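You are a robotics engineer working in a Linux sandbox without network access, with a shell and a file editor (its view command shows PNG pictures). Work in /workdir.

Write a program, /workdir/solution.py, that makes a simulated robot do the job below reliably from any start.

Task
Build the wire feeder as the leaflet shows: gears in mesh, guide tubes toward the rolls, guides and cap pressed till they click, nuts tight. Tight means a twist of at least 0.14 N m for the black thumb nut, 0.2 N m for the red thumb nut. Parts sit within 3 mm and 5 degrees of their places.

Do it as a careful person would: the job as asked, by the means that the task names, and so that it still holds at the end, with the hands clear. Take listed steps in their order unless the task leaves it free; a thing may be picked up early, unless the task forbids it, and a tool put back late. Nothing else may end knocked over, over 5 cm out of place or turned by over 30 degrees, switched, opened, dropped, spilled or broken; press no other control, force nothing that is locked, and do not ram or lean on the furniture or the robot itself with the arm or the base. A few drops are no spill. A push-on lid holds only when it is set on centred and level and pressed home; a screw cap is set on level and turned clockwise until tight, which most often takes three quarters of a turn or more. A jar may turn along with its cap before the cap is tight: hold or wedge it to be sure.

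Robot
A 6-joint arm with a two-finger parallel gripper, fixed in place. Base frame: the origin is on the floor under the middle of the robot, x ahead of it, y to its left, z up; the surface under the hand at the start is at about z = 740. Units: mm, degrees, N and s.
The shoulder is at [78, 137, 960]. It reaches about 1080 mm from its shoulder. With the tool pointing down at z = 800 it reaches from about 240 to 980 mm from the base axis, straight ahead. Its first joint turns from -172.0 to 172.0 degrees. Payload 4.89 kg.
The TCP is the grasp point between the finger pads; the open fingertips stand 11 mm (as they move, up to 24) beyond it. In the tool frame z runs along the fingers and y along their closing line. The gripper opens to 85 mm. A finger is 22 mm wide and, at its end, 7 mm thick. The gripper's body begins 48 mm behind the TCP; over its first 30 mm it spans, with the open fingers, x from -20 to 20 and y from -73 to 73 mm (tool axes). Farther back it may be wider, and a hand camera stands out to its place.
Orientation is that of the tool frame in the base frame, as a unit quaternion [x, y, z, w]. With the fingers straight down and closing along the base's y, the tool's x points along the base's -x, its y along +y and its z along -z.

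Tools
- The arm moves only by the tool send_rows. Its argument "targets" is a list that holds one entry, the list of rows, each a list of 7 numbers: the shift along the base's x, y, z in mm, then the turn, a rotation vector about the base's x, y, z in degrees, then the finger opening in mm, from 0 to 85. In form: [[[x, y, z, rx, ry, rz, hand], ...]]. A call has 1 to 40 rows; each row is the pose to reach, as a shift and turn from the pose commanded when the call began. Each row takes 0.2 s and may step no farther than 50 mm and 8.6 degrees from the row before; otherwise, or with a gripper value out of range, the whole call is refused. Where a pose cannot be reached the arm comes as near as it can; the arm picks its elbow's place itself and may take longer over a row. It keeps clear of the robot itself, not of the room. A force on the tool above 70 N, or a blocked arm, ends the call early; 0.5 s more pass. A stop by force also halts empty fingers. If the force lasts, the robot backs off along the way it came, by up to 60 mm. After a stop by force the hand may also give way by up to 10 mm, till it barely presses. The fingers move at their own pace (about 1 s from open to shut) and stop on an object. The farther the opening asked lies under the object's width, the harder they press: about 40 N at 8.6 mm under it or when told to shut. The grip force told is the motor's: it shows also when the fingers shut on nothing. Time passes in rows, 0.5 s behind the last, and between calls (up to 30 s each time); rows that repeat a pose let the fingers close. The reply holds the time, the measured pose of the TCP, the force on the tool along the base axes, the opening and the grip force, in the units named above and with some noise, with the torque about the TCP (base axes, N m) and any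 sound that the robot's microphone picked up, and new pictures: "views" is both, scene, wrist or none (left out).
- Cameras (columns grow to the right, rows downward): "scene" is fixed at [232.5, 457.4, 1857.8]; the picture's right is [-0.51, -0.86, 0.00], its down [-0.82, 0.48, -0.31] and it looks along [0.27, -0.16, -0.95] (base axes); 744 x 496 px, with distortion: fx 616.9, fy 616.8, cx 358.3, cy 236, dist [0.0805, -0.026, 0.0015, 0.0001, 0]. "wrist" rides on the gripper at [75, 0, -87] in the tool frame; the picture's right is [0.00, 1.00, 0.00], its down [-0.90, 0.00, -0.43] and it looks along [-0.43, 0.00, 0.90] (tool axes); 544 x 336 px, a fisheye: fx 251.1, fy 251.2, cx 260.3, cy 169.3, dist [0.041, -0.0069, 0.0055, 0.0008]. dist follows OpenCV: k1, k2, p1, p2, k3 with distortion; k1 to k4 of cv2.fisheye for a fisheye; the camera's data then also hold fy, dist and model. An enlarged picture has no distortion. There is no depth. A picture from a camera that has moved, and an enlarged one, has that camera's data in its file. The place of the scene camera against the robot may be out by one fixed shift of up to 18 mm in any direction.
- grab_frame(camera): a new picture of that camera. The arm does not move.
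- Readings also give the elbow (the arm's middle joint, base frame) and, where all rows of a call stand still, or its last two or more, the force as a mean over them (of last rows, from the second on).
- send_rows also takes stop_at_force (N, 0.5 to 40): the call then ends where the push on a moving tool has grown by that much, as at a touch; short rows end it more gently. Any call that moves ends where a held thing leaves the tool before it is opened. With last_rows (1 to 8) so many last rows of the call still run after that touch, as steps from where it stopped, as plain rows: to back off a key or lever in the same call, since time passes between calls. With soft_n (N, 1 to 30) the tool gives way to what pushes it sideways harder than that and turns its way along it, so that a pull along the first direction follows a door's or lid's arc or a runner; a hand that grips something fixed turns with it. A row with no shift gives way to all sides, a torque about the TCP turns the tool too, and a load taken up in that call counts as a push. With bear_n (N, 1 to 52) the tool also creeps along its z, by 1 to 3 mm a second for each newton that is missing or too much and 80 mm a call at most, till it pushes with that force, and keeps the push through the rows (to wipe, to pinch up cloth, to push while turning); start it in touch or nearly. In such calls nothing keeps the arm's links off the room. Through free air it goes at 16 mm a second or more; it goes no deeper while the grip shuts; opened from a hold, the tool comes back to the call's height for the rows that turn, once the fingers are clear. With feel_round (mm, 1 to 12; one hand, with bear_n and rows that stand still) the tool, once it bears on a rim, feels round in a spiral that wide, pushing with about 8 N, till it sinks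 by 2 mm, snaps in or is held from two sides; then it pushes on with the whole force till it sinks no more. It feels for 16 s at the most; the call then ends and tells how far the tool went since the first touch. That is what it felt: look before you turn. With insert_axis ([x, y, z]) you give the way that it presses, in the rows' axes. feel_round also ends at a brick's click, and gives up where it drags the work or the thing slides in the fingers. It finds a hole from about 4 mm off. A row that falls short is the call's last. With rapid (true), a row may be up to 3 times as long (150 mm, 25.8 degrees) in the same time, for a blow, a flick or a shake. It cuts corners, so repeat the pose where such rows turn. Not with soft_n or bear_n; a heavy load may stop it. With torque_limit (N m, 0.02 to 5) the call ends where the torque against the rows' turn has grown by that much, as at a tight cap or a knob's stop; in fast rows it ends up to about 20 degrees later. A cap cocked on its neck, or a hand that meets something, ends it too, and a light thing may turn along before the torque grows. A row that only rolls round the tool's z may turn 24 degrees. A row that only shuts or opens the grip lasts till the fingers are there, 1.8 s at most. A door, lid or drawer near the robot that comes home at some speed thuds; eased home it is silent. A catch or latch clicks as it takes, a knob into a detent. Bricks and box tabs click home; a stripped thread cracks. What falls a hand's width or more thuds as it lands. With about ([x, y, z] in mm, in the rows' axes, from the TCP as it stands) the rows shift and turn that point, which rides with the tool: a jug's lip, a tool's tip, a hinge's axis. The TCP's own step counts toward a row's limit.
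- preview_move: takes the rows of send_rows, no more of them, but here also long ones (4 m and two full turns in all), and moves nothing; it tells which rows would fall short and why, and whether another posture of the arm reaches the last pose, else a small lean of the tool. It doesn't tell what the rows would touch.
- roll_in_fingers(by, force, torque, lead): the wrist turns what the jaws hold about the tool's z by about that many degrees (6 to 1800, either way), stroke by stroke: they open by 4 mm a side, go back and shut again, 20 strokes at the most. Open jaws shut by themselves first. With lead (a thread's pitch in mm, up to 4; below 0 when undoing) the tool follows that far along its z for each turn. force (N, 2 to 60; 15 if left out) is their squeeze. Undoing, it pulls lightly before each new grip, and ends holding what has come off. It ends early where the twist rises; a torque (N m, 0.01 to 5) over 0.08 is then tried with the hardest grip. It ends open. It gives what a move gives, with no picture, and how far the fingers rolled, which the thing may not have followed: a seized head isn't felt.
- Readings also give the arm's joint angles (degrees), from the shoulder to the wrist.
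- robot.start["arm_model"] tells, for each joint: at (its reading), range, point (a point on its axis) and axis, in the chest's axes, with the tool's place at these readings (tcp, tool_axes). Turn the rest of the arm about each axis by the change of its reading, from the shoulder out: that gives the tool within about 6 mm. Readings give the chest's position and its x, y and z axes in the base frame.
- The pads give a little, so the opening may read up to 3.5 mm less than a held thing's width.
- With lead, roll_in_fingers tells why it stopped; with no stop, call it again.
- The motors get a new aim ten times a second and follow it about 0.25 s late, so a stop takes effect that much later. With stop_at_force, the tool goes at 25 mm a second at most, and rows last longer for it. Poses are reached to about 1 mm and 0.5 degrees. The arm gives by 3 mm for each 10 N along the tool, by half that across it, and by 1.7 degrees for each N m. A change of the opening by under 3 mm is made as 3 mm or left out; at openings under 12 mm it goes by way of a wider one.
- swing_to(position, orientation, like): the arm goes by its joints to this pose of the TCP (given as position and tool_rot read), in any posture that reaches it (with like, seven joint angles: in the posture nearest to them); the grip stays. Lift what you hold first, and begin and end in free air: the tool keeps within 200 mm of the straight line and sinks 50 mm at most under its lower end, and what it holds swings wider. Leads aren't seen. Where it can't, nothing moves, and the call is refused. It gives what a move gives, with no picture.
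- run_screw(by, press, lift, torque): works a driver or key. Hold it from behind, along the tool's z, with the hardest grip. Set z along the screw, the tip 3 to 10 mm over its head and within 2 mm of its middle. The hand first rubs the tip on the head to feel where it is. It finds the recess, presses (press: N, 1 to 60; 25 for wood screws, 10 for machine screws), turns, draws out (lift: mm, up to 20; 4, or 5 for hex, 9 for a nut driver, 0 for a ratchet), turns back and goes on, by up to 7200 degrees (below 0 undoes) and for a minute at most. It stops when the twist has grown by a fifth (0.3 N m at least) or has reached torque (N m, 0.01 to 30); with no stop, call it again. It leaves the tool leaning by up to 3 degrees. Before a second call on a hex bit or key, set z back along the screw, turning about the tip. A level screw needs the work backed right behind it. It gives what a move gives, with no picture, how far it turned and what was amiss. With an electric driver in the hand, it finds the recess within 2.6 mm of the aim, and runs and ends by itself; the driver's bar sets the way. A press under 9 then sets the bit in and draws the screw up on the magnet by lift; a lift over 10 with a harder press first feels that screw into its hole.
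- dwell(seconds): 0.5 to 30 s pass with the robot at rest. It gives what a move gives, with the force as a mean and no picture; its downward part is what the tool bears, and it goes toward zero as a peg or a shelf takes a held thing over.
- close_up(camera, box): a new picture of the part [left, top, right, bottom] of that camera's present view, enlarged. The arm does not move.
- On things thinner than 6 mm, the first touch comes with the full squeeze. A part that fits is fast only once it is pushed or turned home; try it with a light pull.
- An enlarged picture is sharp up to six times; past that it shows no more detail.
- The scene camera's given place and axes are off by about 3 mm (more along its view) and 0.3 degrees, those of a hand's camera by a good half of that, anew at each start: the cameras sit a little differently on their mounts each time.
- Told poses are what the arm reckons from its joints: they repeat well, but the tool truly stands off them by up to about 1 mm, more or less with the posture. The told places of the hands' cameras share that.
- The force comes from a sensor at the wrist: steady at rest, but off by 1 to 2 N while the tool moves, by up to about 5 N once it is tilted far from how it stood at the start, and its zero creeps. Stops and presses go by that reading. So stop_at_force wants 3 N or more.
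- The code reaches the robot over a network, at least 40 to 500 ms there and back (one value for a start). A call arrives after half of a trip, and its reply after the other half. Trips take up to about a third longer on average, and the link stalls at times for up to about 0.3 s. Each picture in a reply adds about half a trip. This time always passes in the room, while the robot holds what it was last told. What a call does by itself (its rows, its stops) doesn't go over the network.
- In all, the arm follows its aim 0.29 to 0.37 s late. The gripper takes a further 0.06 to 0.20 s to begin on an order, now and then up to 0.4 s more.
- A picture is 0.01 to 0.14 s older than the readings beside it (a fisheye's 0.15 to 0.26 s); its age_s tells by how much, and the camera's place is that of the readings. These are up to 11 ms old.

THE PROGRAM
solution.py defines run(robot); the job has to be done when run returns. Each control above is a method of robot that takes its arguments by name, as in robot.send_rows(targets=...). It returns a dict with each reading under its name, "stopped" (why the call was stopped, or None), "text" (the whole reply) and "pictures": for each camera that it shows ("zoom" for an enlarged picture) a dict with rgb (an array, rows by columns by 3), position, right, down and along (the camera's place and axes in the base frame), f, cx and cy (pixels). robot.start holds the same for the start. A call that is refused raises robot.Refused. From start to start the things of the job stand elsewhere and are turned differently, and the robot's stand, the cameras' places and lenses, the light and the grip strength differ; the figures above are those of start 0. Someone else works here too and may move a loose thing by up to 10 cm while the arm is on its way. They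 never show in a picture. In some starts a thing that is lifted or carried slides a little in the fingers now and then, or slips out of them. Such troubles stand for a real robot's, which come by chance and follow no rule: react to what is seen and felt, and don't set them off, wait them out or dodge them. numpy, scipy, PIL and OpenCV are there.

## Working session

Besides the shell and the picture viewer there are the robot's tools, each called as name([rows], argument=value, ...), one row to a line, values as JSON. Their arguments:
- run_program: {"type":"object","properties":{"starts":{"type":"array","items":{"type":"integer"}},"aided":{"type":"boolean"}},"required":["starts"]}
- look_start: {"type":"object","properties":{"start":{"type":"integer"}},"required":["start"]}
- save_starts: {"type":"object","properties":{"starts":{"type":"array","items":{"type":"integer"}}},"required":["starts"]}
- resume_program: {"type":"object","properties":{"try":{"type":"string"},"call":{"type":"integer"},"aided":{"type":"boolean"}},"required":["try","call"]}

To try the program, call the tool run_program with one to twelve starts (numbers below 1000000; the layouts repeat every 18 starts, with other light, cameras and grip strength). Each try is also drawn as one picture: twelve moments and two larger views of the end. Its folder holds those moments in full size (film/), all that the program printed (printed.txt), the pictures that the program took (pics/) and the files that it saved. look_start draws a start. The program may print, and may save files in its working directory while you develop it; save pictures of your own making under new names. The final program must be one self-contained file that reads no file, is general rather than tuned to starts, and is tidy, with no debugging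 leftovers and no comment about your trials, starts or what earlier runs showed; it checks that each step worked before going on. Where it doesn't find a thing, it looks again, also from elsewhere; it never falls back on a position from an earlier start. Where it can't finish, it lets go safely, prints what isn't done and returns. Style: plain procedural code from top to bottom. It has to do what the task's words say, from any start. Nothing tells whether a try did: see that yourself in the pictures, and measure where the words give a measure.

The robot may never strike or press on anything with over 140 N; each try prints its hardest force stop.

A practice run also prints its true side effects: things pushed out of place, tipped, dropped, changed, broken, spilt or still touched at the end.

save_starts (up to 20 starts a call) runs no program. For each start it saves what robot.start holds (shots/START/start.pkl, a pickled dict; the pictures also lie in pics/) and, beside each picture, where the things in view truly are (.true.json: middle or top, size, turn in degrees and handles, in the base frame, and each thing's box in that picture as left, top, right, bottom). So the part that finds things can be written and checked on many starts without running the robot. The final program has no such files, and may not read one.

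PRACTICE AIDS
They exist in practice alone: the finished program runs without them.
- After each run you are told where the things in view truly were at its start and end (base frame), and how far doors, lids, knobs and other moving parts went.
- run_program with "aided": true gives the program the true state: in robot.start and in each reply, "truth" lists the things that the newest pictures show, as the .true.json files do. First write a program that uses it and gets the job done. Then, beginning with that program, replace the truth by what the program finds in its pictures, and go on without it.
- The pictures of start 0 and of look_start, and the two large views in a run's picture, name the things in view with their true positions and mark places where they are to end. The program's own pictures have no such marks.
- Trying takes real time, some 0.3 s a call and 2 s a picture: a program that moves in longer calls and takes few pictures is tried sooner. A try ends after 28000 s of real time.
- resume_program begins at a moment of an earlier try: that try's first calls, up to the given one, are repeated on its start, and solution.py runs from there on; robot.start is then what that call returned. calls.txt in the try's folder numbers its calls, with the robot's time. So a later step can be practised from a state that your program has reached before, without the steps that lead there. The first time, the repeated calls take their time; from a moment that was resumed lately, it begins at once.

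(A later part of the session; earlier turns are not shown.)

```bash
cd /workdir && cat src/a_shapes.py src/b_fit.py
```

```text
"""Assembles the wire feeder in the leaflet's order.

Poses are 4x4 matrices in the base frame, in mm and degrees. Every part is found by fitting
a small edge model to pictures of the hand camera: on the table, in the fingers and in its seat.
"""
from types import SimpleNamespace

import cv2
import numpy as np
from scipy.spatial.transform import Rotation

TABLE = 740.0
PLATE_HEIGHT = 59.0

rig = SimpleNamespace()


# ---------------------------------------------------------------- poses

def shift(x=0.0, y=0.0, z=0.0):
    pose = np.eye(4)
    pose[:3, 3] = x, y, z
    return pose


def turn(x=0.0, y=0.0, z=0.0):
    """The pose that turns by this rotation vector."""
    pose = np.eye(4)
    pose[:3, :3] = Rotation.from_rotvec([x, y, z], degrees=True).as_matrix()
    return pose


def rotvec(pose):
    return Rotation.from_matrix(pose[:3, :3]).as_rotvec(degrees=True)


def inverse(pose):
    return np.linalg.inv(pose)


def apply(pose, points):
    return np.asarray(points, float) @ pose[:3, :3].T + pose[:3, 3]


def nudged(pose, step):
    """The pose shifted by step[:3] and turned in place by step[3:], both in its parent's axes."""
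    result = turn(*step[3:]) @ pose
    result[:3, 3] = pose[:3, 3] + step[:3]
    return result


def difference(pose, other):
    """The step that nudges the other pose to this one."""
    return np.r_[pose[:3, 3] - other[:3, 3], rotvec(pose @ inverse(other))]


def heading(vector):
    return np.degrees(np.arctan2(vector[1], vector[0]))


def wrap(angle, period=360.0):
    return (angle + period / 2) % period - period / 2


def angle_between(a, b):
    return np.degrees(np.arccos(np.clip(np.dot(a, b), -1, 1)))


def length(vector):
    return float(np.linalg.norm(vector))


DOWN = turn(y=180)


# ---------------------------------------------------------------- shapes

def disc(radius, x=0.0, y=0.0, corners=32):
    angles = np.linspace(0, 2 * np.pi, corners, endpoint=False)
    return np.c_[x + radius * np.cos(angles), y + radius * np.sin(angles)]


def oblong(width, depth, x=0.0, y=0.0):
    return np.array([[-1, -1], [1, -1], [1, 1], [-1, 1]]) * [width / 2, depth / 2] + [x, y]


def teeth(count, pitch_radius):
    tooth = np.array([[-2.6, -1.55, 0], [0, -1.3, 0], [2, -0.55, 0], [2, 0.55, 0], [0, 1.3, 0], [-2.6, 1.55, 0]])
    tooth[:, 0] += pitch_radius
    return np.vstack([apply(turn(z=360 * k / count), tooth)[:, :2] for k in range(count)])


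def edge_points(start, end, spacing, faces=np.zeros(6)):
    """Rows of point, direction and, for an edge that shows only in outline, its two faces' normals."""
    size = length(end - start)
    count = max(1, int(size / spacing))
    along = (np.arange(count) + 0.7) / (count + 0.4)
    return np.c_[start + along[:, None] * (end - start), np.tile(np.r_[(end - start) / size, faces], (count, 1))]


def rim(outline, z, spacing=1.5):
    """A closed flat edge that hides nothing."""
    corners = np.c_[outline, np.full(len(outline), z)]
    edges = [edge_points(a, b, spacing) for a, b in zip(corners, np.roll(corners, -1, 0))]
    return {'edges': np.vstack(edges), 'solids': []}


def prism(outline, bottom, top, spacing=1.5, show='bottom top sides'):
    """A convex upright solid with those of its edges that are named in show."""
    sides = np.roll(outline, -1, 0) - outline
    normals = np.c_[sides[:, 1], -sides[:, 0], np.zeros(len(sides))] / np.hypot(*sides.T)[:, None]
    planes = np.r_[np.c_[normals, -(normals[:, :2] * outline).sum(1)], [[0, 0, 1, -top], [0, 0, -1, bottom]]]
    edges = [np.zeros((0, 12))]
    edges += [rim(outline, z, spacing)['edges'] for name, z in (('bottom', bottom), ('top', top)) if name in show]
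    if 'sides' in show:
        for corner, before, after in zip(outline, np.roll(normals, 1, 0), normals):
            faces = np.r_[before, after] if before @ after > 0.5 else np.zeros(6)
            edges.append(edge_points(np.r_[corner, bottom], np.r_[corner, top], spacing, faces))
    return {'edges': np.vstack(edges), 'solids': [planes]}


def moved(shape, pose):
    edges = (shape['edges'].reshape(-1, 4, 3) @ pose[:3, :3].T).reshape(-1, 12)
    edges[:, :3] += pose[:3, 3]
    back = inverse(pose)
    return {'edges': edges, 'solids': [planes @ back for planes in shape['solids']]}


def joined(*shapes):
    return {'edges': np.vstack([shape['edges'] for shape in shapes]),
            'solids': [planes for shape in shapes for planes in shape['solids']]}


def unhidden(points, eye, solids, margin):
    """Which of the points an eye sees past the solids, when these are grown by the margin."""
    seen = np.ones(len(points), bool)
    for planes in solids:
        outside = points @ planes[:, :3].T + planes[:, 3] - margin
        rate = (eye - points) @ planes[:, :3].T + 1e-9
        crossing = -outside / rate
        seen &= np.where(rate < 0, crossing, 0).max(1).clip(0) >= np.where(rate > 0, crossing, 1).min(1)
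    return seen


def visible_edges(shape, eye, screens=()):
    """The edge points that an eye sees past the shape's own solids and the screens."""
    edges = shape['edges']
    rays = eye - edges[:, :3]
    edges = edges[(rays * edges[:, 6:9]).sum(1) * (rays * edges[:, 9:12]).sum(1) <= 0]
    edges = edges[unhidden(edges[:, :3], eye, shape['solids'], -0.2)]
    return edges[unhidden(edges[:, :3], eye, screens, 0.8), :6]


# ---------------------------------------------------------------- the kit
# A part's origin is the middle of its foot (an arm's: the foot of its stud hole), with z up.
# The plate's origin is the middle of its top, with x toward OUT and y toward the studs.

DRIVE = (0.0, -43.9)
SHAFTS = ((-30.0, -31.1), (30.0, -31.1))
STUDS = ((-30.0, 33.45), (30.0, 33.45))
SOCKETS = ((-78.0, -12.5), (0.0, -12.5), (78.0, -12.5))
PIN_BEHIND_STUD = 20.0
POST_HEIGHT = 28.0

PLATE = joined(
    rim(oblong(200, 155), 0, 8),
    *[rim(disc(4, x, y, 16), 0.3) for x in (-90, 90) for y in (-67.5, 67.5)],
    *[rim(oblong(12.6, 18.6, *at), 0) for at in SOCKETS],
    *[prism(disc(4.5, *at, 8), 0, POST_HEIGHT, show='') for at in (DRIVE, *SHAFTS, *STUDS)])
BODY = joined(prism(oblong(200, 155), -PLATE_HEIGHT, 0, show=''), prism(oblong(48, 46, 123, 35), -52, -5, show=''),
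              prism(oblong(110, 116, 0, 2), 0, 38, show=''), prism(oblong(170, 20, 0, -12.5), 0, 38, show=''))

LEAFLET_SLOPE = 60.0
LEAFLET = joined(moved(prism(oblong(420, 304, 0, 152), -1, 0, 10, show='top'), shift(z=1) @ turn(x=LEAFLET_SLOPE)),
                 prism(oblong(420, 200, 0, 150), 0, 1, show=''))


def tube(start, end):
    return moved(prism(disc(2.75, corners=16), start, end, 1.0, 'sides'), shift(z=24) @ turn(y=90))


def guide_shape(tube_from, tube_to):
    return joined(prism(oblong(12, 18), 0, 44, 1.0, 'bottom top'), prism(oblong(12, 18), 0, 44, 2.5, 'sides'),
                  tube(tube_from, tube_to))


def guide_twins(tube_from, tube_to):
    details = [prism(oblong(12, 18), 0, 44, 0.7, 'bottom top'),
               joined(prism(oblong(12, 18), 0, 44, show=''), tube(tube_from, tube_to))]
    return details, [np.eye(4), shift(z=44) @ turn(x=180), shift(z=48) @ turn(x=180)]


def nut_shape(bore):
    return joined(prism(disc(12.8), 4.5, 16), prism(disc(8.5), 0, 4.5, show='bottom'),
                  rim(disc(bore, corners=24), 16), rim(disc(bore, corners=24), 0))


SHAPES = {
    'pinion': joined(rim(teeth(12, 12), 8), prism(disc(9.4), 0, 8, show=''),
                     prism(disc(8), 8, 19.5, show='top sides'), rim(oblong(8.1, 8.1), 19.5, 0.7)),
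    'gear': joined(rim(teeth(20, 20), 8), prism(disc(17.4), 0, 8, show=''),
                   prism(oblong(15, 15), 8, 20, 1.0, show='top sides'), rim(disc(4.2, corners=24), 20)),
    'cap': joined(prism(disc(9), 0, 14), rim(disc(8), 15)),
    'inlet guide': guide_shape(6, 27),
    'centre guide': guide_shape(-10, 10),
    'outlet guide': guide_shape(6, 27),
    'roll': joined(prism(disc(18.5, corners=48), 0, 12), rim(oblong(15.8, 15.8), 12, 1.2)),
    'black nut': nut_shape(3.2),
    'red nut': nut_shape(4.3),
    'arm': joined(prism(oblong(30, 47.6, 0, 5.7), 0, 21.5), prism(oblong(18, 26.6, 0, -26.8), 21.5, 25.5, show='top'),
                  prism(disc(13, 0, -33), 10.7, 20.7, show='bottom sides'), rim(disc(4.4, corners=24), 21.5),
                  rim(disc(3.4, 0, PIN_BEHIND_STUD, 20), 21.5), rim(disc(4.3, 0, -33, 16), 26.2)),
}

# The details that tell apart those poses of a part that give nearly the same picture, and these poses.
TWINS = {
    'pinion': ([rim(oblong(8.1, 8.1), 19.5, 0.7)], [turn(z=angle) for angle in range(0, 90, 30)]),
    'gear': ([prism(oblong(15, 15), 8, 20, 1.0)], [turn(z=angle) for angle in range(0, 90, 18)]),
    'inlet guide': guide_twins(6, 27),
    'centre guide': guide_twins(-10, 10),
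    'outlet guide': guide_twins(6, 27),
}

# After how many degrees round its z a part looks the same again; 0 for a round one.
PERIODS = {'pinion': 90, 'gear': 90, 'cap': 0, 'inlet guide': 360, 'centre guide': 180, 'outlet guide': 360,
           'roll': 90, 'black nut': 0, 'red nut': 0, 'arm': 360}

MIDDLES = {'pinion': (0, 0, 10), 'gear': (0, 0, 10), 'cap': (0, 0, 7.5), 'inlet guide': (0, 0, 22),
           'centre guide': (0, 0, 22), 'outlet guide': (0, 0, 22), 'roll': (0, 0, 6), 'black nut': (0, 0, 8),
           'red nut': (0, 0, 8), 'arm': (0, -8, 13)}

# Logarithmic ranges, against the table, of lightness, of red over green and of blue over green.
TINTS = {
    'cap': ((-0.6, 2), (0.05, 0.5), (-4, -0.9)),
    'red nut': ((-2, 1), (0.5, 3), (-0.6, 0.3)),
    'centre guide': ((-2, 1), (-2, -0.22), (0.3, 2)),
    'outlet guide': ((-1.2, 1), (0.07, 0.35), (-0.85, -0.33)),
    'gear': ((0.1, 2), (0.03, 0.2), (-0.33, -0.12)),
    'inlet guide': ((0.35, 2), (-0.1, 0.1), (-0.11, 0.1)),
    'arm': ((-1, 0.25), (-0.15, 0.04), (-0.45, -0.11)),
    'pinion': ((-4, -0.5), (-0.2, 0.2), (-0.15, 0.2)),
    'black nut': ((-4, -0.4), (-0.2, 0.2), (-0.15, 0.2)),
    'roll': ((-4, -0.22), (-0.1, 0.15), (-0.25, 0.1)),
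}


# ---------------------------------------------------------------- fitting shapes to pictures

def project(shot, points):
    """Pixels of points that are given in the camera's frame."""
    return shot['f'] * points[..., :2] / np.maximum(points[..., 2:3], 1.0) + shot['centre']


def sample(image, pixels):
    pixels = pixels.astype(np.float32)
    return cv2.remap(image, pixels[..., 0], pixels[..., 1], cv2.INTER_LINEAR, borderMode=cv2.BORDER_REPLICATE)


def inside(shot, pixels, margin=3):
    return ((pixels > margin) & (pixels < np.array(shot['rgb'].shape[1::-1]) - margin)).all(-1)


def tones(rgb):
    """The picture on a scale on which dark and bright edges compare, whatever the exposure."""
    image = np.sqrt(rgb.astype(np.float32) + 4)
    return cv2.GaussianBlur(image / np.median(image), (0, 0), 0.9)


def edges_in_view(shot, shape, pose, screens=()):
    """Visible edge points in the shape's frame, with their pixels and their unit normals in the picture."""
    to_camera = inverse(shot['camera']) @ pose
    solids = [planes @ pose for planes in (*shot['screens'], *screens)]
    edges = visible_edges(shape, inverse(to_camera)[:3, 3], solids)
    pixels = project(shot, apply(to_camera, edges[:, :3]))
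    along = project(shot, apply(to_camera, edges[:, :3] + edges[:, 3:])) - pixels
    size = np.hypot(*along.T) + 1e-9
    keep = inside(shot, pixels) & (size > 0.3 * shot['f'] / max(length(to_camera[:3, 3]), 1))
    return edges[keep, :3], pixels[keep], (along[:, ::-1] * [1, -1] / size[:, None])[keep]


def nearest_edges(shot, pixels, normals, reach):
    """For each pixel: how far along its normal, within reach, the picture has an edge, and how clear it is."""
    steps = np.arange(-np.ceil(reach) - 1.5, np.ceil(reach) + 2, 0.5)
    line = pixels[:, None] + steps[:, None] * normals[:, None]
    profile = sum(sample(shot['tones'], line + k * (normals[:, ::-1] * [1, -1])[:, None]) for k in (-2, 0, 2)) / 3
    slope = np.linalg.norm(profile[:, 2:] - profile[:, :-2], axis=2)
    steps = steps[2:-2]
    before, middle, after = slope[:, :-2], slope[:, 1:-1], slope[:, 2:]
    peaks = np.sqrt(middle) * (middle >= before) * (middle >= after) * np.exp(-0.5 * (steps / reach) ** 2)
    best = np.arange(len(pixels)), peaks.argmax(1)
    bend = np.minimum(before[best] - 2 * middle[best] + after[best], -1e-9)
    offsets = steps[best[1]] + 0.25 * np.clip((before[best] - after[best]) / bend, -2, 2)
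    return offsets, np.clip((middle[best] - 0.008) / 0.03, 0, 1) * (peaks[best] > 0)


def adjust(shots, shape, locate, spread, reaches, screens=()):
    """Least squares over edge points, with reaches in mm.

    locate(shot, x) gives the camera's and the shape's pose; spread is the prior of each entry of x (0: fixed).
    Returns x and the share of the edge points that lie on an edge of the picture.
    """
    spread = np.array(spread, float)
    free = np.flatnonzero(spread)
    x = np.zeros(len(spread))
    share = 0.0
    for reach in reaches:
        matrix, vector = np.diag(spread[free] ** -2), -x[free] / spread[free] ** 2
        support = []
        for shot in shots:
            camera, pose = locate(shot, x)
            points, pixels, normals = edges_in_view({**shot, 'camera': camera}, shape, pose, screens)
            if len(points) < 8:
                continue
            scale = shot['f'] / np.median(apply(inverse(camera) @ pose, points)[:, 2])
            window = max(reach * scale, 1.5)
            offsets, clear = nearest_edges(shot, pixels, normals, window)
            slopes = []
            for k in free:
                camera, pose = locate(shot, x + 0.01 * np.eye(len(x))[k])
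                slopes.append(((project(shot, apply(inverse(camera) @ pose, points)) - pixels) * normals).sum(1) * 100)
            slopes = np.array(slopes).T
            weights = clear / (1 + (offsets / (0.4 * window)) ** 2) / (0.4 * scale) ** 2
            matrix += slopes.T @ (slopes * weights[:, None])
            vector += slopes.T @ (offsets * weights)
            support.append(clear * (np.abs(offsets) < max(0.35 * scale, 1.0)))
        if not support:
            return x, 0.0
        x[free] += np.linalg.solve(matrix, vector)
        share = float(np.concatenate(support).mean())
    return x, share


FINE = (1.5, 1.5, 1.0, 1.0, 0.7, 0.5, 0.5, 0.5)


def fit(shot, shape, pose, spread, reaches=FINE, screens=(), axes=np.eye(4), about=(0, 0, 0)):
    """Refines a pose. spread: how far it may shift along and turn about the given axes, round its point about."""
    pivot = axes.copy()
    pivot[:3, 3] = apply(pose, about)
    rest = inverse(pivot) @ pose

    def locate(shot, x):
        return shot['camera'], pivot @ nudged(np.eye(4), x) @ rest

    x, share = adjust([shot], shape, locate, spread, reaches, screens)
    return locate(shot, x)[1], share


def agreement(shot, shape, pose):
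    """The share of the shape's edge points that lie on an edge of the picture."""
    return fit(shot, shape, pose, [0.01, 0, 0, 0, 0, 0], (0.7,))[1]


def edge_maps(shot, cell):
    """How clearly the picture, shrunk to cells of that many pixels, has an edge in each of twelve directions."""
    image = cv2.resize(shot['tones'], None, fx=1 / cell, fy=1 / cell, interpolation=cv2.INTER_AREA)
    dx, dy = cv2.Scharr(image, -1, 1, 0) / 16, cv2.Scharr(image, -1, 0, 1) / 16
    maps = []
    for angle in np.arange(12) * np.pi / 12:
        across = np.linalg.norm(dx * np.cos(angle) + dy * np.sin(angle), axis=2)
        along = np.linalg.norm(dy * np.cos(angle) - dx * np.sin(angle), axis=2)
        clear = np.maximum(across - 1.5 * along, 0).astype(np.float32)
        maps.append(np.pad(cv2.GaussianBlur(clear / (clear + 0.06), (0, 0), 0.7), 1))
    return np.array(maps)


def search(shot, shape, poses, offsets, step, screens=()):
    """The best of the poses, each tried at all the offsets (about step mm apart), with its score."""
    to_camera = inverse(shot['camera'])
    cell = max(1.0, 0.6 * step * shot['f'] / apply(to_camera, poses[0][:3, 3])[2])
    maps = edge_maps(shot, cell)
    moves = (offsets @ to_camera[:3, :3].T).astype(np.float32)
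    best, best_score = poses[0], 0.0
    for pose in poses:
        points, _, normals = edges_in_view(shot, shape, pose, screens)
        if len(points) < 12:
            continue
        cells = (project(shot, apply(to_camera @ pose, points).astype(np.float32)[:, None] + moves) + 0.5) / cell + 1
        cells = np.clip(cells, 0, np.array(maps.shape[:0:-1]) - 1).astype(int)
        direction = np.round(np.arctan2(normals[:, 1], normals[:, 0]) * 12 / np.pi).astype(int) % 12
        scores = maps[direction[:, None], cells[..., 1], cells[..., 0]].sum(0) / (len(points) + 10)
        if scores.max() > best_score:
            best, best_score = shift(*offsets[scores.argmax()]) @ pose, float(scores.max())
    return best, best_score


def grid(span, step, first=(1, 0, 0), second=(0, 1, 0)):
    """Offsets in the plane of two directions, up to span from the middle."""
    marks = np.arange(-span, span + step / 2, step)
    pairs = np.array([(a, b) for a in marks for b in marks if np.hypot(a, b) <= span + step / 2])
    return pairs @ np.array([first, second], float)


def spun(pose, angles, about=(0, 0, 0)):
    """The pose turned by each of the angles round the upright through its point about."""
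    pivot = shift(*apply(pose, about))
    return [pivot @ turn(z=angle) @ inverse(pivot) @ pose for angle in angles]
```

```bash
cd /workdir && cat src/c_arm.py src/d_look.py
```

```text
# ---------------------------------------------------------------- the arm and what it must keep clear of

def read_arm(model, chest):
    """The lengths of the arm, from its model."""
    points, across = np.array(model['point']) + chest, np.array(model['axis'][1])

    def offset(a, b):
        return length(np.cross(a - b, across))

    tcp = np.array(model['tcp']) + chest
    rig.shoulder = points[0]
    rig.upper_arm, rig.forearm = offset(points[1], points[3]), offset(points[3], points[4])
    rig.side_step = float((points[5] - points[0]) @ across)
    rig.wrist_step = abs((points[6] - points[5]) @ model['axis'][5])
    rig.hand_length = abs((tcp - points[5]) @ model['axis'][6])


def posture(tool):
    """For a tool pose: the reach that is left, the roll of the last joint, and balls that fill the links."""
    axis = tool[:3, 2]
    wrist = tool[:3, 3] - rig.hand_length * axis - rig.shoulder
    base = np.radians(heading(wrist)) - np.arcsin(min(1, rig.side_step / np.hypot(*wrist[:2])))
    across, up = np.array([-np.sin(base), np.cos(base), 0]), np.array([0, 0, 1.0])
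    back = np.cross(across, axis)
    back /= length(back)
    end = wrist + rig.wrist_step * back - rig.side_step * across
    span = length(end)
    roll = np.degrees(np.arctan2(np.cross(back, tool[:3, 0]) @ axis, back @ tool[:3, 0]))
    along = (span ** 2 + rig.upper_arm ** 2 - rig.forearm ** 2) / (2 * span)
    elbow = (along * end + np.sqrt(max(rig.upper_arm ** 2 - along ** 2, 0)) * np.cross(end, across)) / span
    centres = [wrist + 70 * axis, wrist + 10 * axis, wrist - 25 * axis, wrist + rig.wrist_step * back,
               end + 0.5 * rig.side_step * across, end + 1.15 * rig.side_step * across, end - 15 * across]
    centres += [end + k * (elbow - end) for k in np.linspace(0.1, 1, 7)]
    balls = np.c_[np.array(centres) + rig.shoulder, [48] + [60] * 6 + [52] * 6 + [75]]
    folded = min(span - 260, np.hypot(*wrist[:2]) - 240)
    return min(rig.upper_arm + rig.forearm - span, folded), roll, np.degrees(base), balls


def reachable(tool, spare=8.0, roll_limit=168.0):
    reach, roll, _, _ = posture(tool)
    return reach > spare and abs(roll) < roll_limit


def fingertip(gap):
    """How far the fingertips stand beyond the TCP at this opening."""
    return 24.5 - 57.15 + np.sqrt(57.15 ** 2 - (gap / 2 - 5.2) ** 2)


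def lattice(xs, ys, zs, radius):
    return np.array([(x, y, z, radius) for x in xs for y in ys for z in zs])


def hand_balls(gap):
    """Balls that cover the hand, in the tool frame."""
    tip, half = fingertip(gap), gap / 2
    finger = np.vstack([
        lattice(np.linspace(-10, 10, 6), half + np.array([1, 6]), tip - np.array([1, 5, 10, 16, 23, 30]), 1),
        lattice((-6, 0, 6), [half + 11.5], tip - np.array([8, 14, 20, 27, 34]), 1.5),
        lattice((-7, 7), half + np.array([8, 22]), [tip - 46], 8),
        lattice((-10, 10), [half / 2 + 10], [tip / 2 - 50], 10),
        lattice([0], [half / 2 + 40], [tip - 64], 12),
        lattice([0], [half / 4 + 50], [tip - 80], 13)])
    body = np.vstack([lattice([0], (-17, 17), (-68, -88), 25), lattice([0], [0], (-122, -150), 45),
                      [(81, 0, -99, 24), (55, 0, -113, 14), (-42, 0, -94, 21), (-42, 0, -112, 21)]])
    return np.vstack([finger, finger * [1, -1, 1, 1], body])


def hand_screens(gap):
    """The fingers as solids that hide things from the hand camera, in the tool frame."""
    tip, half = fingertip(gap), gap / 2
    parts = []
    for side in (-1, 1):
        parts += [prism(oblong(22, 7, 0, side * (half + 3.5)), tip - 38, tip, show=''),
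                  prism(oblong(16, 7, 0, side * (half + 10)), tip - 38, tip - 6, show=''),
                  prism(oblong(30, 60, 0, side * (half + 30)), tip - 80, tip - 36, show='')]
    return joined(*parts)


def block(pose, x, y, width, depth, bottom, top, rounding=0.0):
    """An obstacle: an upright block in the pose's frame, whose corners are rounded by that radius."""
    middle = pose @ shift(x, y, (bottom + top) / 2)
    return inverse(middle), np.array([width / 2 - rounding, depth / 2 - rounding, (top - bottom) / 2, rounding])


def post(pose, x, y, radius, bottom, top):
    return block(pose, x, y, 2 * radius, 2 * radius, bottom, top, radius)


def clearance(balls, obstacles):
    """The least distance between the balls and the obstacles; below zero where they overlap."""
    if not obstacles:
        return np.inf
    frames, sizes = np.array([o[0] for o in obstacles]), np.array([o[1] for o in obstacles])[:, None]
    local = np.abs(balls[:, :3] @ frames[:, :3, :3].transpose(0, 2, 1) + frames[:, None, :3, 3]) - sizes[..., :3]
    flat = np.linalg.norm(local[..., :2].clip(0), axis=2) + local[..., :2].max(2).clip(None, 0) - sizes[..., 3]
    gaps = np.hypot(flat.clip(0), local[..., 2].clip(0)) + np.maximum(flat, local[..., 2]).clip(None, 0)
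    return float((gaps - balls[:, 3]).min())


def carried(pose, balls):
    return np.c_[apply(pose, balls[:, :3]), balls[:, 3]]


def part_blocks(kind, pose):
    if kind == 'arm':
        return [block(pose, 0, 6, 30, 48, 0, 21.5), post(pose, 0, -33, 13, 10, 26.5),
                block(pose, 0, -27, 18, 27, 21, 25.5)]
    if 'guide' in kind:
        tube = block(pose, 0, 0, 22, 5.5, 21, 27) if kind == 'centre guide' else block(pose, 17, 0, 22, 5.5, 21, 27)
        return [block(pose, 0, 0, 12, 18, 0, 44), tube]
    if kind == 'gear':
        return [post(pose, 0, 0, 22, 0, 8), block(pose, 0, 0, 15, 15, 8, 20)]
    if kind == 'pinion':
        return [post(pose, 0, 0, 14, 0, 8), post(pose, 0, 0, 8, 8, 19.5)]
    radius, height = {'cap': (9, 15), 'roll': (18.5, 12)}.get(kind, (13, 16))
    return [post(pose, 0, 0, radius, 0, height)]


def part_balls(kind):
    return np.c_[SHAPES[kind]['edges'][::6, :3], np.ones(len(SHAPES[kind]['edges'][::6]))]


def leaflet_blocks(pose):
    return [block(pose @ turn(x=LEAFLET_SLOPE), 0, 154, 426, 312, -30, 2), block(pose, 0, 120, 426, 150, 0, 80)]


def obstacles(without=None):
    """The feeder with all that is on it, the leaflet and the loose parts."""
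    found = []
    if rig.plate is not None:
        found += [block(rig.plate, 0, 0, 200, 155, -PLATE_HEIGHT, 0), block(rig.plate, 123, 35, 48, 46, -PLATE_HEIGHT, -5)]
        found += [post(rig.plate, *at, 4.5, 0, POST_HEIGHT) for at in (DRIVE, *SHAFTS, *STUDS)]
        found += [post(rig.plate, x, y + PIN_BEHIND_STUD, 3, 0, 11) for x, y in STUDS]
    if rig.leaflet is not None:
        found += leaflet_blocks(rig.leaflet)
    for part in rig.loose + rig.fitted:
        if part is not without:
            found += part_blocks(part.kind, part.pose)
    return found


def room(tool, balls, things):
    """How far the arm, with these balls round its hand, stays from the things and the table."""
    balls = np.vstack([carried(tool, balls), posture(tool)[3]])
    return min(clearance(balls, things), float((balls[:, 2] - balls[:, 3]).min() - rig.table) + 2.0)


# ---------------------------------------------------------------- moving

GIVE = 0.3  # mm by which the arm yields for each newton along the tool


def note(reply):
    """Takes over the readings of a reply."""
    rig.reply = reply
    rig.tool = shift(*reply['position'])
    rig.tool[:3, :3] = Rotation.from_quat(reply['tool_rot']).as_matrix()
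    rig.gap = reply['finger_gap']
    rig.clicks += any(line.startswith('heard') and ('snap' in line or 'click' in line) for line in reply['text'].splitlines())
    return reply


def send(poses, openings=None, **options):
    """One call through the poses. rig.aim follows the commanded pose, which the rows count from."""
    openings = openings or [rig.opening] * len(poses)
    rows = [[*(pose[:3, 3] - rig.aim[:3, 3]), *rotvec(pose @ inverse(rig.aim)), opening]
            for pose, opening in zip(poses, openings)]
    reply = note(rig.robot.send_rows(targets=[[[float(value) for value in row] for row in rows]], **options))
    aim, rig.opening = poses[-1], openings[-1]
    if reply['stopped'] and 'torque_limit' in options:
        aim = rig.tool
    elif reply['stopped']:
        path = [nudged(a, k * difference(b, a)) for a, b in zip([rig.aim] + poses, poses) for k in np.linspace(0, 1, 21)]
        aim = min(path, key=lambda pose: length(difference(rig.tool, pose)))
    if 'bear_n' in options:
        aim = aim @ shift(z=(inverse(aim) @ rig.tool)[2, 3] + GIVE * pushing())
    miss = difference(rig.tool, aim)
    if 'feel_round' in options:
        aim = nudged(aim, miss * [1, 1, 0, 0, 0, 0])
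    elif length(reply['contact_force']) < 2.5 and (length(miss[:3]) > 2 or length(miss[3:]) > 1):
        aim = rig.tool
    elif length(reply['contact_force']) < 2.5 and length(rows[-1][:3]) > 1:
        aim = shift(*0.4 * miss[:3]) @ aim
    rig.aim = aim.copy()
    return reply


def pushing():
    """The force with which the tool pushes along its fingers."""
    return -float(rig.tool[:3, 2] @ rig.reply['contact_force'])


def lean_and_spin(tool):
    """An orientation as a lean from straight down and a spin that the last joint can follow without a jump."""
    axis = np.cross([0, 0, -1], tool[:3, 2])
    lean = axis / max(length(axis), 1e-9) * angle_between([0, 0, -1], tool[:3, 2])
    spin = rotvec(turn(*-lean) @ tool @ inverse(DOWN))[2]
    _, roll, base, _ = posture(tool)
    return np.r_[lean[:2], base - roll + wrap(spin - base + roll)]


def between(start, end, step=40.0, angle=7.5):
    """Poses on the straight way from start (left out) to end."""
    a, b = (np.r_[pose[:3, 3], lean_and_spin(pose)] for pose in (start, end))
    count = int(max(1, np.ceil(length(b[:3] - a[:3]) / step), np.ceil(length(b[3:] - a[3:]) / angle)))
    stops = [a + (b - a) * k / count for k in range(1, count + 1)]
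    return [shift(*s[:3]) @ turn(s[3], s[4], 0) @ turn(z=s[5]) @ DOWN for s in stops]


def follow(poses, **options):
    """Moves through the poses; returns the reply of the call that came last."""
    for first in range(0, len(poses), 20):
        reply = send(poses[first:first + 20], **options)
        if reply['stopped']:
            break
    return reply


def glide(goal, step=40.0, rest=1, **options):
    return follow(between(rig.aim, goal, step) + [goal] * rest, **options)


def set_opening(opening):
    rig.opening = float(np.clip(opening, 0, 85))
    return send([rig.aim] * 2)


def drawn_in(pose, height):
    """The pose raised to the height, and drawn toward the shoulder as far as the reach requires."""
    pose = shift(z=max(0, height - pose[2, 3])) @ pose
    inward = (rig.shoulder - pose[:3, 3]) * [1, 1, 0]
    for _ in range(20):
        if posture(pose)[0] > 10 or length(inward) < 500:
            break
        pose = shift(*(10 * inward / length(inward))) @ pose
    return pose


def moving_balls():
    """The hand and what it holds, in the tool frame."""
    balls = hand_balls(max(rig.gap, rig.opening))
    return balls if rig.held is None else np.vstack([balls, carried(rig.held.grip, part_balls(rig.held.kind))])


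def route(start, goal):
    """The corners of a clear way from start to goal, or None."""
    balls, things = moving_balls(), obstacles()
    ends = [(pose[:3, 3], room(pose, balls, things)) for pose in (start, goal)]

    def clear(pose):
        needed = min([14.0] + [own - 1 + 0.15 * length(pose[:3, 3] - at) for at, own in ends])
        return reachable(pose, 3, 173) and room(pose, balls, things) > needed

    ways = [[goal]]
    for height in rig.table + np.array([60, 90, 130, 170, 220, 280, 350]):
        up, down = drawn_in(start, height), drawn_in(goal, height)
        ways.append([up, down, goal])
        for back in (80, 200):
            middle = between(up, down, step=20)
            ways.append([up, drawn_in(shift(x=-back) @ middle[len(middle) // 2], height), down, goal])
            ways.append([up, shift(x=-back) @ up, shift(x=-back) @ down, down, goal])
    for way in sorted(ways, key=lambda way: sum(length((b - a)[:3, 3]) for a, b in zip([start] + way, way))):
        if all(clear(pose) for a, b in zip([start] + way, way) for pose in between(a, b, 12, 6)):
            return way
    return None


def travel(goal):
    """Goes to the pose by a clear way; tells whether it got there."""
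    way = route(rig.aim, goal)
    if way is None:
        return False
    poses = [pose for a, b in zip([rig.aim] + way, way) for pose in between(a, b)]
    if not follow(poses + [goal] * 2)['stopped'] and 2 < length((rig.tool - goal)[:3, 3]) < 20:
        glide(goal, stop_at_force=8)
    return not rig.reply['stopped'] and length((rig.tool - goal)[:3, 3]) < 4


# ---------------------------------------------------------------- taking pictures

def camera_pose(picture):
    pose = shift(*picture['position'])
    pose[:3, :3] = Rotation.from_matrix(np.array([picture['right'], picture['down'], picture['along']]).T).as_matrix()
    return pose


def fisheye(points):
    """Pixels in the hand camera's plain view of points in its frame."""
    lens, aside = rig.lens, np.hypot(points[:, 0], points[:, 1]) + 1e-9
    angle = np.arctan2(aside, points[:, 2])
    angle = angle * (1 + sum(k * angle ** (2 * n + 2) for n, k in enumerate(lens['dist'])))
    return points[:, :2] * (angle / aside)[:, None] * [lens['f'], lens['fy']] + [lens['cx'], lens['cy']]


def snapshot(target, radius):
    """An enlarged picture of all within radius of the target point."""
    middle = apply(inverse(rig.tool @ rig.mount @ rig.mount_error), target)
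    right = np.cross([0, 1, 0], middle)
    down = np.cross(middle, right)
    around = [middle + side * radius * axis / length(axis) for axis in (right, down) for side in (-1, 1)]
    pixels = fisheye(np.array(around))
    limit = np.array(rig.lens['rgb'].shape[1::-1])
    box = np.r_[np.clip(pixels.min(0), 0, limit - 40), np.clip(pixels.max(0), 40, limit)]
    picture = rig.robot.close_up(camera='wrist', box=[int(round(value)) for value in box])['pictures']['zoom']
    told = camera_pose(picture)
    tool = told @ inverse(rig.mount)
    return {'rgb': picture['rgb'], 'tones': tones(picture['rgb']), 'f': float(picture['f']),
            'centre': np.array([picture['cx'], picture['cy']], np.float32), 'told': told, 'tool': tool,
            'camera': told @ rig.mount_error, 'screens': moved(hand_screens(rig.gap), tool)['solids'],
            'target': np.array(target), 'radius': radius}


def wake(robot):
    rig.robot, rig.clicks = robot, 0
    note(robot.start)
    read_arm(robot.start['arm_model'], np.array(robot.start['chest position']))
    rig.aim, rig.opening = rig.tool.copy(), 85.0
    rig.lens = robot.start['pictures']['wrist']
    rig.mount, rig.mount_error = inverse(rig.tool) @ camera_pose(rig.lens), np.eye(4)
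    rig.table, rig.plate, rig.leaflet, rig.held = TABLE, None, None, None
    rig.loose, rig.fitted, rig.surveys, rig.far_shots = [], [], 0, []


# ---------------------------------------------------------------- looking round

def viewpoints(target, distance, ahead=10.0):
    """Clear tool poses that show the target from that distance, seen that many degrees ahead; the best first."""
    bearing = heading(target - rig.shoulder)
    camera = rig.mount[:3, 3] + distance * np.array([-np.sin(np.radians(ahead)), 0, np.cos(np.radians(ahead))])
    balls, things, spin_now = moving_balls(), obstacles(), lean_and_spin(rig.aim)[2]
    options = [(lean + 0.1 * abs(bearing + spin - spin_now) + 0.05 * abs(spin), lean, spin)
               for lean in (0, 10, 20, 30, 40) for spin in range(-150, 151, 30)]
    for _, lean, spin in sorted(options):
        pose = shift(*target) @ turn(z=bearing) @ turn(y=-lean) @ turn(z=spin) @ DOWN @ shift(*-camera)
        if reachable(pose, 15) and room(pose, balls, things) > 15:
            yield pose


def view(target, distance, radius, ahead=10.0, skip=0):
    """Moves the camera over the target and takes a picture; None where there is no way."""
    for number, pose in enumerate(viewpoints(np.array(target, float), distance, ahead)):
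        if number >= skip and travel(pose):
            return snapshot(target, radius)
    return None


def plan_view(shot, origin, half_width, half_depth, scale=1.0):
    """The picture as seen from above on the plane of origin: colours, what is in view, and the points."""
    xs, ys = (np.arange(-half, half, 1 / scale) for half in (half_width, half_depth))
    points = apply(origin, np.stack([*np.meshgrid(xs, ys), np.zeros((len(ys), len(xs)))], -1))
    pixels = project(shot, apply(inverse(shot['camera']), points))
    return sample(shot['rgb'], pixels).astype(np.float32), inside(shot, pixels, 2), points


def blobs(mask, least, most):
    count, labels, stats, _ = cv2.connectedComponentsWithStats(mask.astype(np.uint8))
    return [labels == k for k in range(1, count) if least <= stats[k, cv2.CC_STAT_AREA] <= most]


def plate_in(shot, target):
    """The plate's pose, from its two outer blue sockets, or None."""
    image, seen, points = plan_view(shot, shift(*target), 300, 400)
    blue = seen & (image[..., 2] > 1.5 * image[..., 0] + 8) & (image[..., 2] > 1.2 * image[..., 1])
    spots = [points[blob].mean(0) for blob in blobs(blue, 100, 450)]
    best, best_share = None, 0.6
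    for a in spots:
        for b in spots:
            if abs(length(b - a) - 2 * SOCKETS[2][0]) < 8:
                pose = shift(*(a + b) / 2) @ turn(z=heading(b - a)) @ shift(y=-SOCKETS[1][1])
                pose, share = fit(shot, PLATE, pose, [5, 5, 10, 0, 0, 3], (4, 4, 3, 2, 1.5))
                if share > best_share:
                    best, best_share = pose, share
    return best


def find_feeder():
    for x, y in [(x, y) for x in (660, 500, 800) for y in (220, -120, 520, -450)]:
        target = np.array([x, y, TABLE + PLATE_HEIGHT])
        shot = view(target, 410, 230)
        rig.plate = None if shot is None else plate_in(shot, target)
        if rig.plate is not None:
            rig.table = rig.plate[2, 3] - PLATE_HEIGHT
            rig.far_shots.append(shot)
            return True
    return False


def find_leaflet():
    """Finds the leaflet that stands behind the feeder, so that the arm can keep clear of it."""
    foot = rig.plate @ shift(0, 200, -PLATE_HEIGHT)
    offsets = np.array([(x, y, 0) for x in range(-220, 221, 4) for y in range(-80, 81, 4)]) @ foot[:3, :3].T
    for aside in (0, 100, -100):
        shot = view(apply(foot, [aside, -10, 30]), 480, 300, ahead=22)
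        if shot is not None:
            pose, _ = search(shot, LEAFLET, spun(foot, range(-24, 25, 2)), offsets, 4)
            pose, share = fit(shot, LEAFLET, pose, [8, 8, 0, 0, 0, 3], (6, 6, 4, 3, 3, 2, 2))
            if share > 0.5:
                rig.leaflet = pose
                rig.far_shots.append(shot)
                return True
    return False


def calibrate():
    """Finds how the hand camera truly sits, and the plate, from views of the plate from all sides."""
    middle = apply(rig.plate, [0, -10, 0])
    spin_now = heading(middle - rig.shoulder) - 10
    views = [(-140, 0, 130), (-90, 0, 70), (-45, -22, 110), (0, 0, 70), (45, 22, 110), (90, 0, 70), (140, 0, 130)]
    shots = []
    for spin, lean, height in views:
        pose = shift(*middle) @ turn(z=spin_now + spin) @ turn(y=lean) @ shift(35, 0, height) @ DOWN
        if reachable(pose) and room(pose, moving_balls(), obstacles()) > 15 and travel(pose):
            shots.append(snapshot(middle, 100))
    if len(shots) < 4:
        return False

    def locate(shot, x):
        return shot['told'] @ nudged(np.eye(4), x[:6]), nudged(rig.plate, x[6:])

    spread = [2, 2, 3, 0.3, 0.3, 0.3, 5, 5, 3, 0.1, 0.1, 2]
    x, share = adjust(shots + rig.far_shots, PLATE, locate, spread, (6, 6, 5, 4, 3, 2, 2) + FINE)
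    rig.mount_error, rig.plate = nudged(np.eye(4), x[:6]), nudged(rig.plate, x[6:])
    rig.table, rig.bench = rig.plate[2, 3] - PLATE_HEIGHT, rig.plate.copy()
    return share > 0.6
```

```bash
cd /workdir && cat src/e_survey.py src/f_grip.py
```

```text
# ---------------------------------------------------------------- finding the loose parts

BLACK = {'pinion', 'black nut'}


def middle_of(part):
    return apply(part.pose, MIDDLES[part.kind])


def resting(kind, pose, point=None):
    """The pose, brought down on the table; with a point, so that the part's middle lies over it."""
    lowest = min(apply(pose, SHAPES[kind]['edges'][:, :3])[:, 2].min(), pose[2, 3])
    aside = (0, 0) if point is None else (point - apply(pose, MIDDLES[kind]))[:2]
    return shift(*aside, rig.table - lowest) @ pose


def attitudes(kind):
    """The ways in which a part may lie, the usual one first, each as the orientations to try."""
    upright = [turn(z=yaw) for yaw in np.arange(0, PERIODS[kind] or 1, 4.5)]
    if 'guide' in kind:
        return [[turn(z=yaw) @ turn(x=side) for yaw in range(0, 360, 6) for side in (90, -90)], upright]
    return [upright]


def refit(shot, kind, pose, reaches=(3, 3, 2) + FINE):
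    """Refines the pose of a part that rests on a level face; also gives the share of its edges that are confirmed."""
    spread = [2, 2, 0, 0, 0, 4 if PERIODS[kind] or abs(pose[2, 2]) < 0.99 else 0]
    return fit(shot, SHAPES[kind], pose, spread, reaches, about=MIDDLES[kind])


def best_twin(shot, kind, pose):
    """The pose, or one that looks much the same, whichever the telling details favour."""
    details, twins = TWINS.get(kind, ([], [np.eye(4)]))
    poses = [refit(shot, kind, resting(kind, pose @ twin), FINE[2:])[0] for twin in twins]
    return max(poses, key=lambda pose: sum(agreement(shot, detail, pose) for detail in details))


def recognise(shot, kind, point):
    """The part of that kind that best explains the picture round the point."""
    best = None
    for orientations in attitudes(kind):
        poses = [resting(kind, orientation, point) for orientation in orientations]
        pose, _ = search(shot, SHAPES[kind], poses, grid(13.5, 1.5), 1.5)
        pose, share = refit(shot, kind, pose, FINE)
        if kind in TWINS and share > 0.4:
            pose, share = refit(shot, kind, best_twin(shot, kind, pose), FINE[-2:])
        if best is None or share > best.share + 0.08:
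            best = SimpleNamespace(kind=kind, pose=pose, share=share, close=shot['radius'] < 120)
        if best.share > 0.9:
            break
    return best


def table_in_view(shot, points, margin):
    """Which of the points lie over the table and in plain view, by that margin in mm."""
    x, y, _ = apply(inverse(rig.bench), points).T
    local = apply(inverse(shot['camera']), points)
    screens = shot['screens'] + moved(BODY, rig.plate)['solids'] + moved(LEAFLET, rig.leaflet)['solids']
    seen = (np.abs(x) < 600) & (y > -312) & (y < 440)
    seen &= inside(shot, project(shot, local), 2 + margin * shot['f'] / local[:, 2:].clip(50))
    eye = shot['camera'][:3, 3]
    behind = eye + (points - eye) * (rig.table + 1 - eye[2]) / (points[:, 2:] - eye[2])
    seen[seen] = unhidden(behind[seen], eye, screens, margin + 3)
    return seen


def apart(a, b):
    return length((a - b)[:2])


def parts_in(shot, known):
    """The parts on the table, apart from the known ones: each patch of a part's tint is matched against its shape."""
    image, _, points = plan_view(shot, shift(*shot['target'][:2], rig.table + 12), *[1.4 * shot['radius']] * 2)
    seen = table_in_view(shot, points.reshape(-1, 3), 0).reshape(image.shape[:2])
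    if seen.sum() < 1000:
        return []
    image[~seen] = np.median(image[seen], 0)
    ground = cv2.medianBlur(image.astype(np.uint8), 111)
    red, green, blue = np.log((cv2.GaussianBlur(image, (0, 0), 1) + 8) / (ground + 8.0)).transpose(2, 0, 1)
    tint = np.dstack([green, red - green, blue - green])
    found = []
    for kind, ranges in TINTS.items():
        low, high = np.transpose(ranges)
        mask = (seen & (tint > low).all(2) & (tint < high).all(2)).astype(np.uint8)
        mask = cv2.morphologyEx(cv2.morphologyEx(mask, cv2.MORPH_OPEN, np.ones((3, 3))), cv2.MORPH_CLOSE, np.ones((7, 7)))
        for blob in blobs(mask, 50 if kind == 'roll' else 150, 6000):
            point = points[blob].mean(0)
            explained = known + [other for other in found if other.share > 0.8]
            if all(apart(point, middle_of(other)) > 24 for other in explained):
                found.append(recognise(shot, kind, point))
    best = []
    for part in sorted(found, key=lambda part: -part.share):
        if part.share > 0.55 and all(apart(middle_of(part), middle_of(other)) > 24 for other in known + best):
            best.append(part)
    return best


def notice(shot):
    """Brings the list of loose parts up to date with a picture."""
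    def well_seen(part):
        point = middle_of(part)
        return apart(point, shot['target']) < 1.4 * shot['radius'] - 25 and table_in_view(shot, point[None], 18)[0]

    known = [part for part in rig.loose if part.close and well_seen(part) and refit(shot, part.kind, part.pose)[1] > 0.6]
    rig.loose = known + [part for part in rig.loose if not well_seen(part)]
    for part in parts_in(shot, known):
        others = [other for other in rig.loose if apart(middle_of(part), middle_of(other)) > 24]
        if well_seen(part) or len(others) == len(rig.loose):
            rig.loose = others + [part]


def survey(wanted=None):
    """Looks over the whole table, or till a part of the wanted kind is known; from other sides each time."""
    rig.surveys += 1
    for x, y in ((0, -170), (-380, -170), (-380, 150), (0, 150), (380, 150), (380, -170)):
        shot = view(apply(rig.bench, [x, y, -50]), 400, 230, skip=(rig.surveys - 1) % 3 * 2)
        if shot is not None:
            notice(shot)
        if any(part.kind == wanted for part in rig.loose):
            return


def inspect(part, skip=0):
    """Looks closely at where the part was last seen, and lists afresh what lies there."""
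    shot = view(middle_of(part), 210, 80, skip=skip)
    rig.loose = [other for other in rig.loose if other is not part]
    if shot is not None:
        notice(shot)


def look_round(point):
    """Looks over the table round the point."""
    for skip in (0, 3):
        shot = view([point[0], point[1], rig.table + 10], 330, 170, skip=skip)
        if shot is not None:
            notice(shot)


def locate(kind):
    """A loose part of that kind that a close look has shown, or None."""
    for attempt in range(10):
        listed = [part for part in rig.loose if part.kind == kind]
        alike = [part for part in rig.loose if not part.close and (part.share < 0.7 or {kind, part.kind} == BLACK)]
        if listed:
            part = min(listed, key=lambda part: apart(middle_of(part), rig.tool[:3, 3]) - 2000 * part.close)
            if part.close:
                return part
            inspect(part, skip=attempt % 3)
            if not any(other.close and apart(middle_of(other), middle_of(part)) < 25 for other in rig.loose):
                look_round(middle_of(part))
        elif alike:
            inspect(min(alike, key=lambda part: part.share - ({kind, part.kind} == BLACK)))
        else:
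            survey(kind)
    return None


# ---------------------------------------------------------------- taking hold

def pinches(point, angles, width, attitude=np.eye(4), leans=(0,)):
    """Holds round a point of a part, at which the fingertips end: the tool's pose in the part's frame, and the width."""
    holds = []
    for angle in angles:
        for lean in leans:
            aside = 6.5 * np.clip(lean / 30, -1, 1)
            rise = (11 - abs(aside)) * abs(np.sin(np.radians(lean)))
            tips = shift(*point) @ attitude @ shift(z=rise) @ turn(z=angle) @ turn(y=lean) @ shift(x=-aside)
            holds.append(SimpleNamespace(tool=tips @ DOWN @ shift(z=-fingertip(width)), width=width, lean=abs(lean)))
    return holds


ALL_ROUND = range(0, 360, 15)
CROSSWISE = (90, 270)
LEANS = (0, 15, -15, 30, -30, 45, -45)


def fitting_holds(kind, leans=(0,)):
    """The holds with which a part can be put in its seat."""
    if 'guide' in kind:
        return pinches((0, 0, 30), CROSSWISE, 12, leans=leans)
    point, angles, width = {'pinion': ((0, 0, 10), ALL_ROUND, 16), 'gear': ((0, 0, 10), range(0, 360, 90), 15),
                            'cap': ((0, 0, 3), ALL_ROUND, 18), 'roll': ((0, 0, 2), ALL_ROUND, 37),
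                            'arm': ((0, 2, 6), CROSSWISE, 30)}.get(kind, ((0, 0, 8), ALL_ROUND, 26))
    return pinches(point, angles, width, leans=leans)


def carrying_holds(kind):
    """All holds with which a part can be lifted."""
    holds = fitting_holds(kind, LEANS)
    if kind == 'gear':
        holds += pinches((0, 0, 1.5), ALL_ROUND, 44, leans=LEANS)
    if kind == 'arm':
        holds += pinches((0, -8.3, 6), (0, 180), 75.5, leans=LEANS)
    if 'guide' in kind:
        for side in (-1, 1):
            holds += pinches((0, side, 31), CROSSWISE, 12, turn(x=-45 * side))
            holds += pinches((0, -7 * side, 8), CROSSWISE, 12, turn(x=-90 * side), LEANS)
            holds += pinches((0, -7 * side, 22), (0, 180), 44, turn(x=-90 * side), LEANS)
    return holds


def wide(hold):
    """The opening with which the fingers come to a hold and leave it."""
    return min(hold.width + 9, 85)


def backed(tool, distance):
    return tool @ shift(z=-distance)


def room_for(hold, kind, pose, things):
    """How much room the hand has as it comes to this hold on a part, or leaves it; below zero where it cannot."""
    tool = pose @ hold.tool
    if tool[2, 2] > -0.6 or not (reachable(tool) and reachable(backed(tool, 40))):
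        return -1.0
    balls = hand_balls(wide(hold))
    if clearance(carried(tool, balls), part_blocks(kind, pose)) < 0.3:
        return -1.0
    return min(room(backed(tool, distance), balls, things) for distance in (0, 12, 25, 40))


def plan_fitting(kind, pose, seat, things):
    """The hold, and the pose on the plate, that leave most room for a part that lies at the pose; or None."""
    best, best_score = None, -np.inf
    for hold in fitting_holds(kind):
        here = room_for(hold, kind, pose, things)
        if here < 1.5 or pose[2, 2] < 0.9:
            continue
        roll = posture(pose @ hold.tool)[1]
        for goal in [seat.pose @ turn(z=angle) for angle in range(0, 360, seat.period)]:
            goal_roll = posture(rig.plate @ goal @ hold.tool)[1]
            score = min(here, 10) - 0.01 * abs(roll) - 0.02 * abs(goal_roll - roll) - 0.02 * abs(goal_roll)
            if score + 6 > best_score:
                there = room_for(hold, kind, rig.plate @ goal, things)
                if there > 0.3 and score + min(there, 6) > best_score:
                    best, best_score = (hold, goal), score + min(there, 6)
    return best


def free_spots(near, things):
    """Clear places on the table within easy reach, the nearest first."""
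    spots = [apply(rig.bench, [x, y, -PLATE_HEIGHT]) for x in range(-520, 521, 20) for y in range(-260, 121, 20)]
    spots = [spot for spot in spots if 450 < apart(spot, rig.shoulder) < 800]
    rooms = [min(clearance(np.array([[*spot, 0]]), things), 80) for spot in spots]
    order = np.argsort([apart(spot, near) - 8 * free for spot, free in zip(spots, rooms)])
    return [spots[k] for k in order]


def plan_parking(part, hold, attitude, seat, things):
    """A pose on the table in which the part can be set down with this hold and taken up well again; or None."""
    if (attitude @ hold.tool)[2, 2] > -0.6:
        return None
    roll = posture(part.pose @ hold.tool)[1]
    for spot in free_spots(middle_of(part), things)[:30:6]:
        poses = [resting(part.kind, turn(z=yaw) @ attitude, spot) for yaw in range(0, 360, 20)]
        poses.sort(key=lambda pose: abs(posture(pose @ hold.tool)[1] - roll) - 0.5 * posture(pose @ hold.tool)[0])
        for pose in poses:
            if room_for(hold, part.kind, pose, things) > 2:
                if attitude[2, 2] < 0.9 or plan_fitting(part.kind, pose, seat, things):
                    return pose
    return None


def plan_moving(part, seat):
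    """A hold, and a better pose on the table: upright if that can be done in one go; or None."""
    things = obstacles(without=part)
    rooms = [(room_for(hold, part.kind, part.pose, things), hold) for hold in carrying_holds(part.kind)]
    rooms.sort(key=lambda pair: 0.15 * pair[1].lean - min(pair[0], 6))
    for attitude in (np.eye(4), turn(*rotvec(part.pose))):
        for hold in [hold for free, hold in rooms if free > 1.5]:
            pose = plan_parking(part, hold, attitude, seat, things)
            if pose is not None:
                return hold, pose
    return None


def holding():
    """Whether the fingers still stand on what they took."""
    return rig.held is not None and -4.5 < rig.gap - rig.held.hold.width < 3


def lift(distance):
    return glide(drawn_in(rig.aim, rig.aim[2, 3] + distance), step=15)


def pick(part, hold):
    """Takes the part up after a last look at it; tells whether it is in the hand."""
    rig.opening = wide(hold)
    part.close = False
    if not travel(backed(part.pose @ hold.tool, 40)):
        return False
    shot = snapshot(middle_of(part), 45)
    pose, share = refit(shot, part.kind, part.pose)
    if 'guide' in part.kind and pose[2, 2] > 0.9 and best_twin(shot, part.kind, pose)[2, 2] < 0:
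        part.pose, part.close = resting(part.kind, pose @ turn(x=180), middle_of(part)), True
        return False
    if share < 0.55:
        return False
    tool = pose @ hold.tool
    if follow(between(rig.aim, tool, 5) + [tool], stop_at_force=6)['stopped']:
        glide(backed(tool, 40))
        return False
    rig.held = SimpleNamespace(kind=part.kind, hold=hold, grip=inverse(rig.tool) @ pose)
    set_opening(0)
    if not holding():
        let_go()
        return False
    rig.loose = [other for other in rig.loose if other is not part]
    lift(32)
    return holding()


def measure_grip():
    """Finds how the part now lies in the fingers, where it may have slid; tells whether the picture confirms it."""
    held = rig.held
    shape, middle = SHAPES[held.kind], MIDDLES[held.kind]
    shot = snapshot(apply(rig.tool @ held.grip, middle), 42)
    axes, expected = shot['tool'], shot['tool'] @ held.grip
    spin = 2 if PERIODS[held.kind] else 0
    slides = np.array([(0, y, z) for y in (-0.7, 0, 0.7) for z in np.arange(-1.4, 9, 0.7)]) @ axes[:3, :3].T
    pose, _ = search(shot, shape, [expected], slides, 0.7)
    pose, share = fit(shot, shape, pose, [0.05, 1, 2, 0, 0, spin], axes=axes, about=middle)
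    if share < 0.7:
        pivot = shift(*apply(axes, [0, 0, fingertip(rig.gap) - 4]))
        tilted = [pivot @ turn(*angle * axes[:3, 1]) @ inverse(pivot) @ expected for angle in range(-30, 31, 3)]
        other, _ = search(shot, shape, tilted, slides, 0.7)
        other, other_share = fit(shot, shape, other, [0.5, 1, 2, 1, 4, spin], axes=axes, about=middle)
        if other_share > share + 0.15:
            pose, share = other, other_share
    if share > 0.5:
        held.grip = inverse(axes) @ pose
    return share > 0.5


def let_go(distance=40):
    """Opens the fingers a little and draws them back."""
    set_opening(wide(rig.held.hold))
    rig.held = None
    glide(drawn_in(backed(rig.aim, distance), 0), step=15)


def lower(goal, force=5.0, step=2.5):
    """Goes toward the goal till something touches."""
    return follow(between(rig.aim, goal, step), stop_at_force=force)


def set_down(pose):
    """Puts the held part down on the table in this pose."""
    held = rig.held
    if not travel(shift(z=32) @ pose @ inverse(held.grip)) or not holding():
        return False
    measure_grip()
    tool = pose @ inverse(held.grip)
    if not lower(shift(z=7) @ tool, step=5)['stopped']:
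        lower(shift(z=-2) @ tool, 4.0, 1.5)
    if not holding():
        return False
    let_go()
    rig.loose.append(SimpleNamespace(kind=held.kind, pose=pose, share=1.0, close=True))
    return True
```

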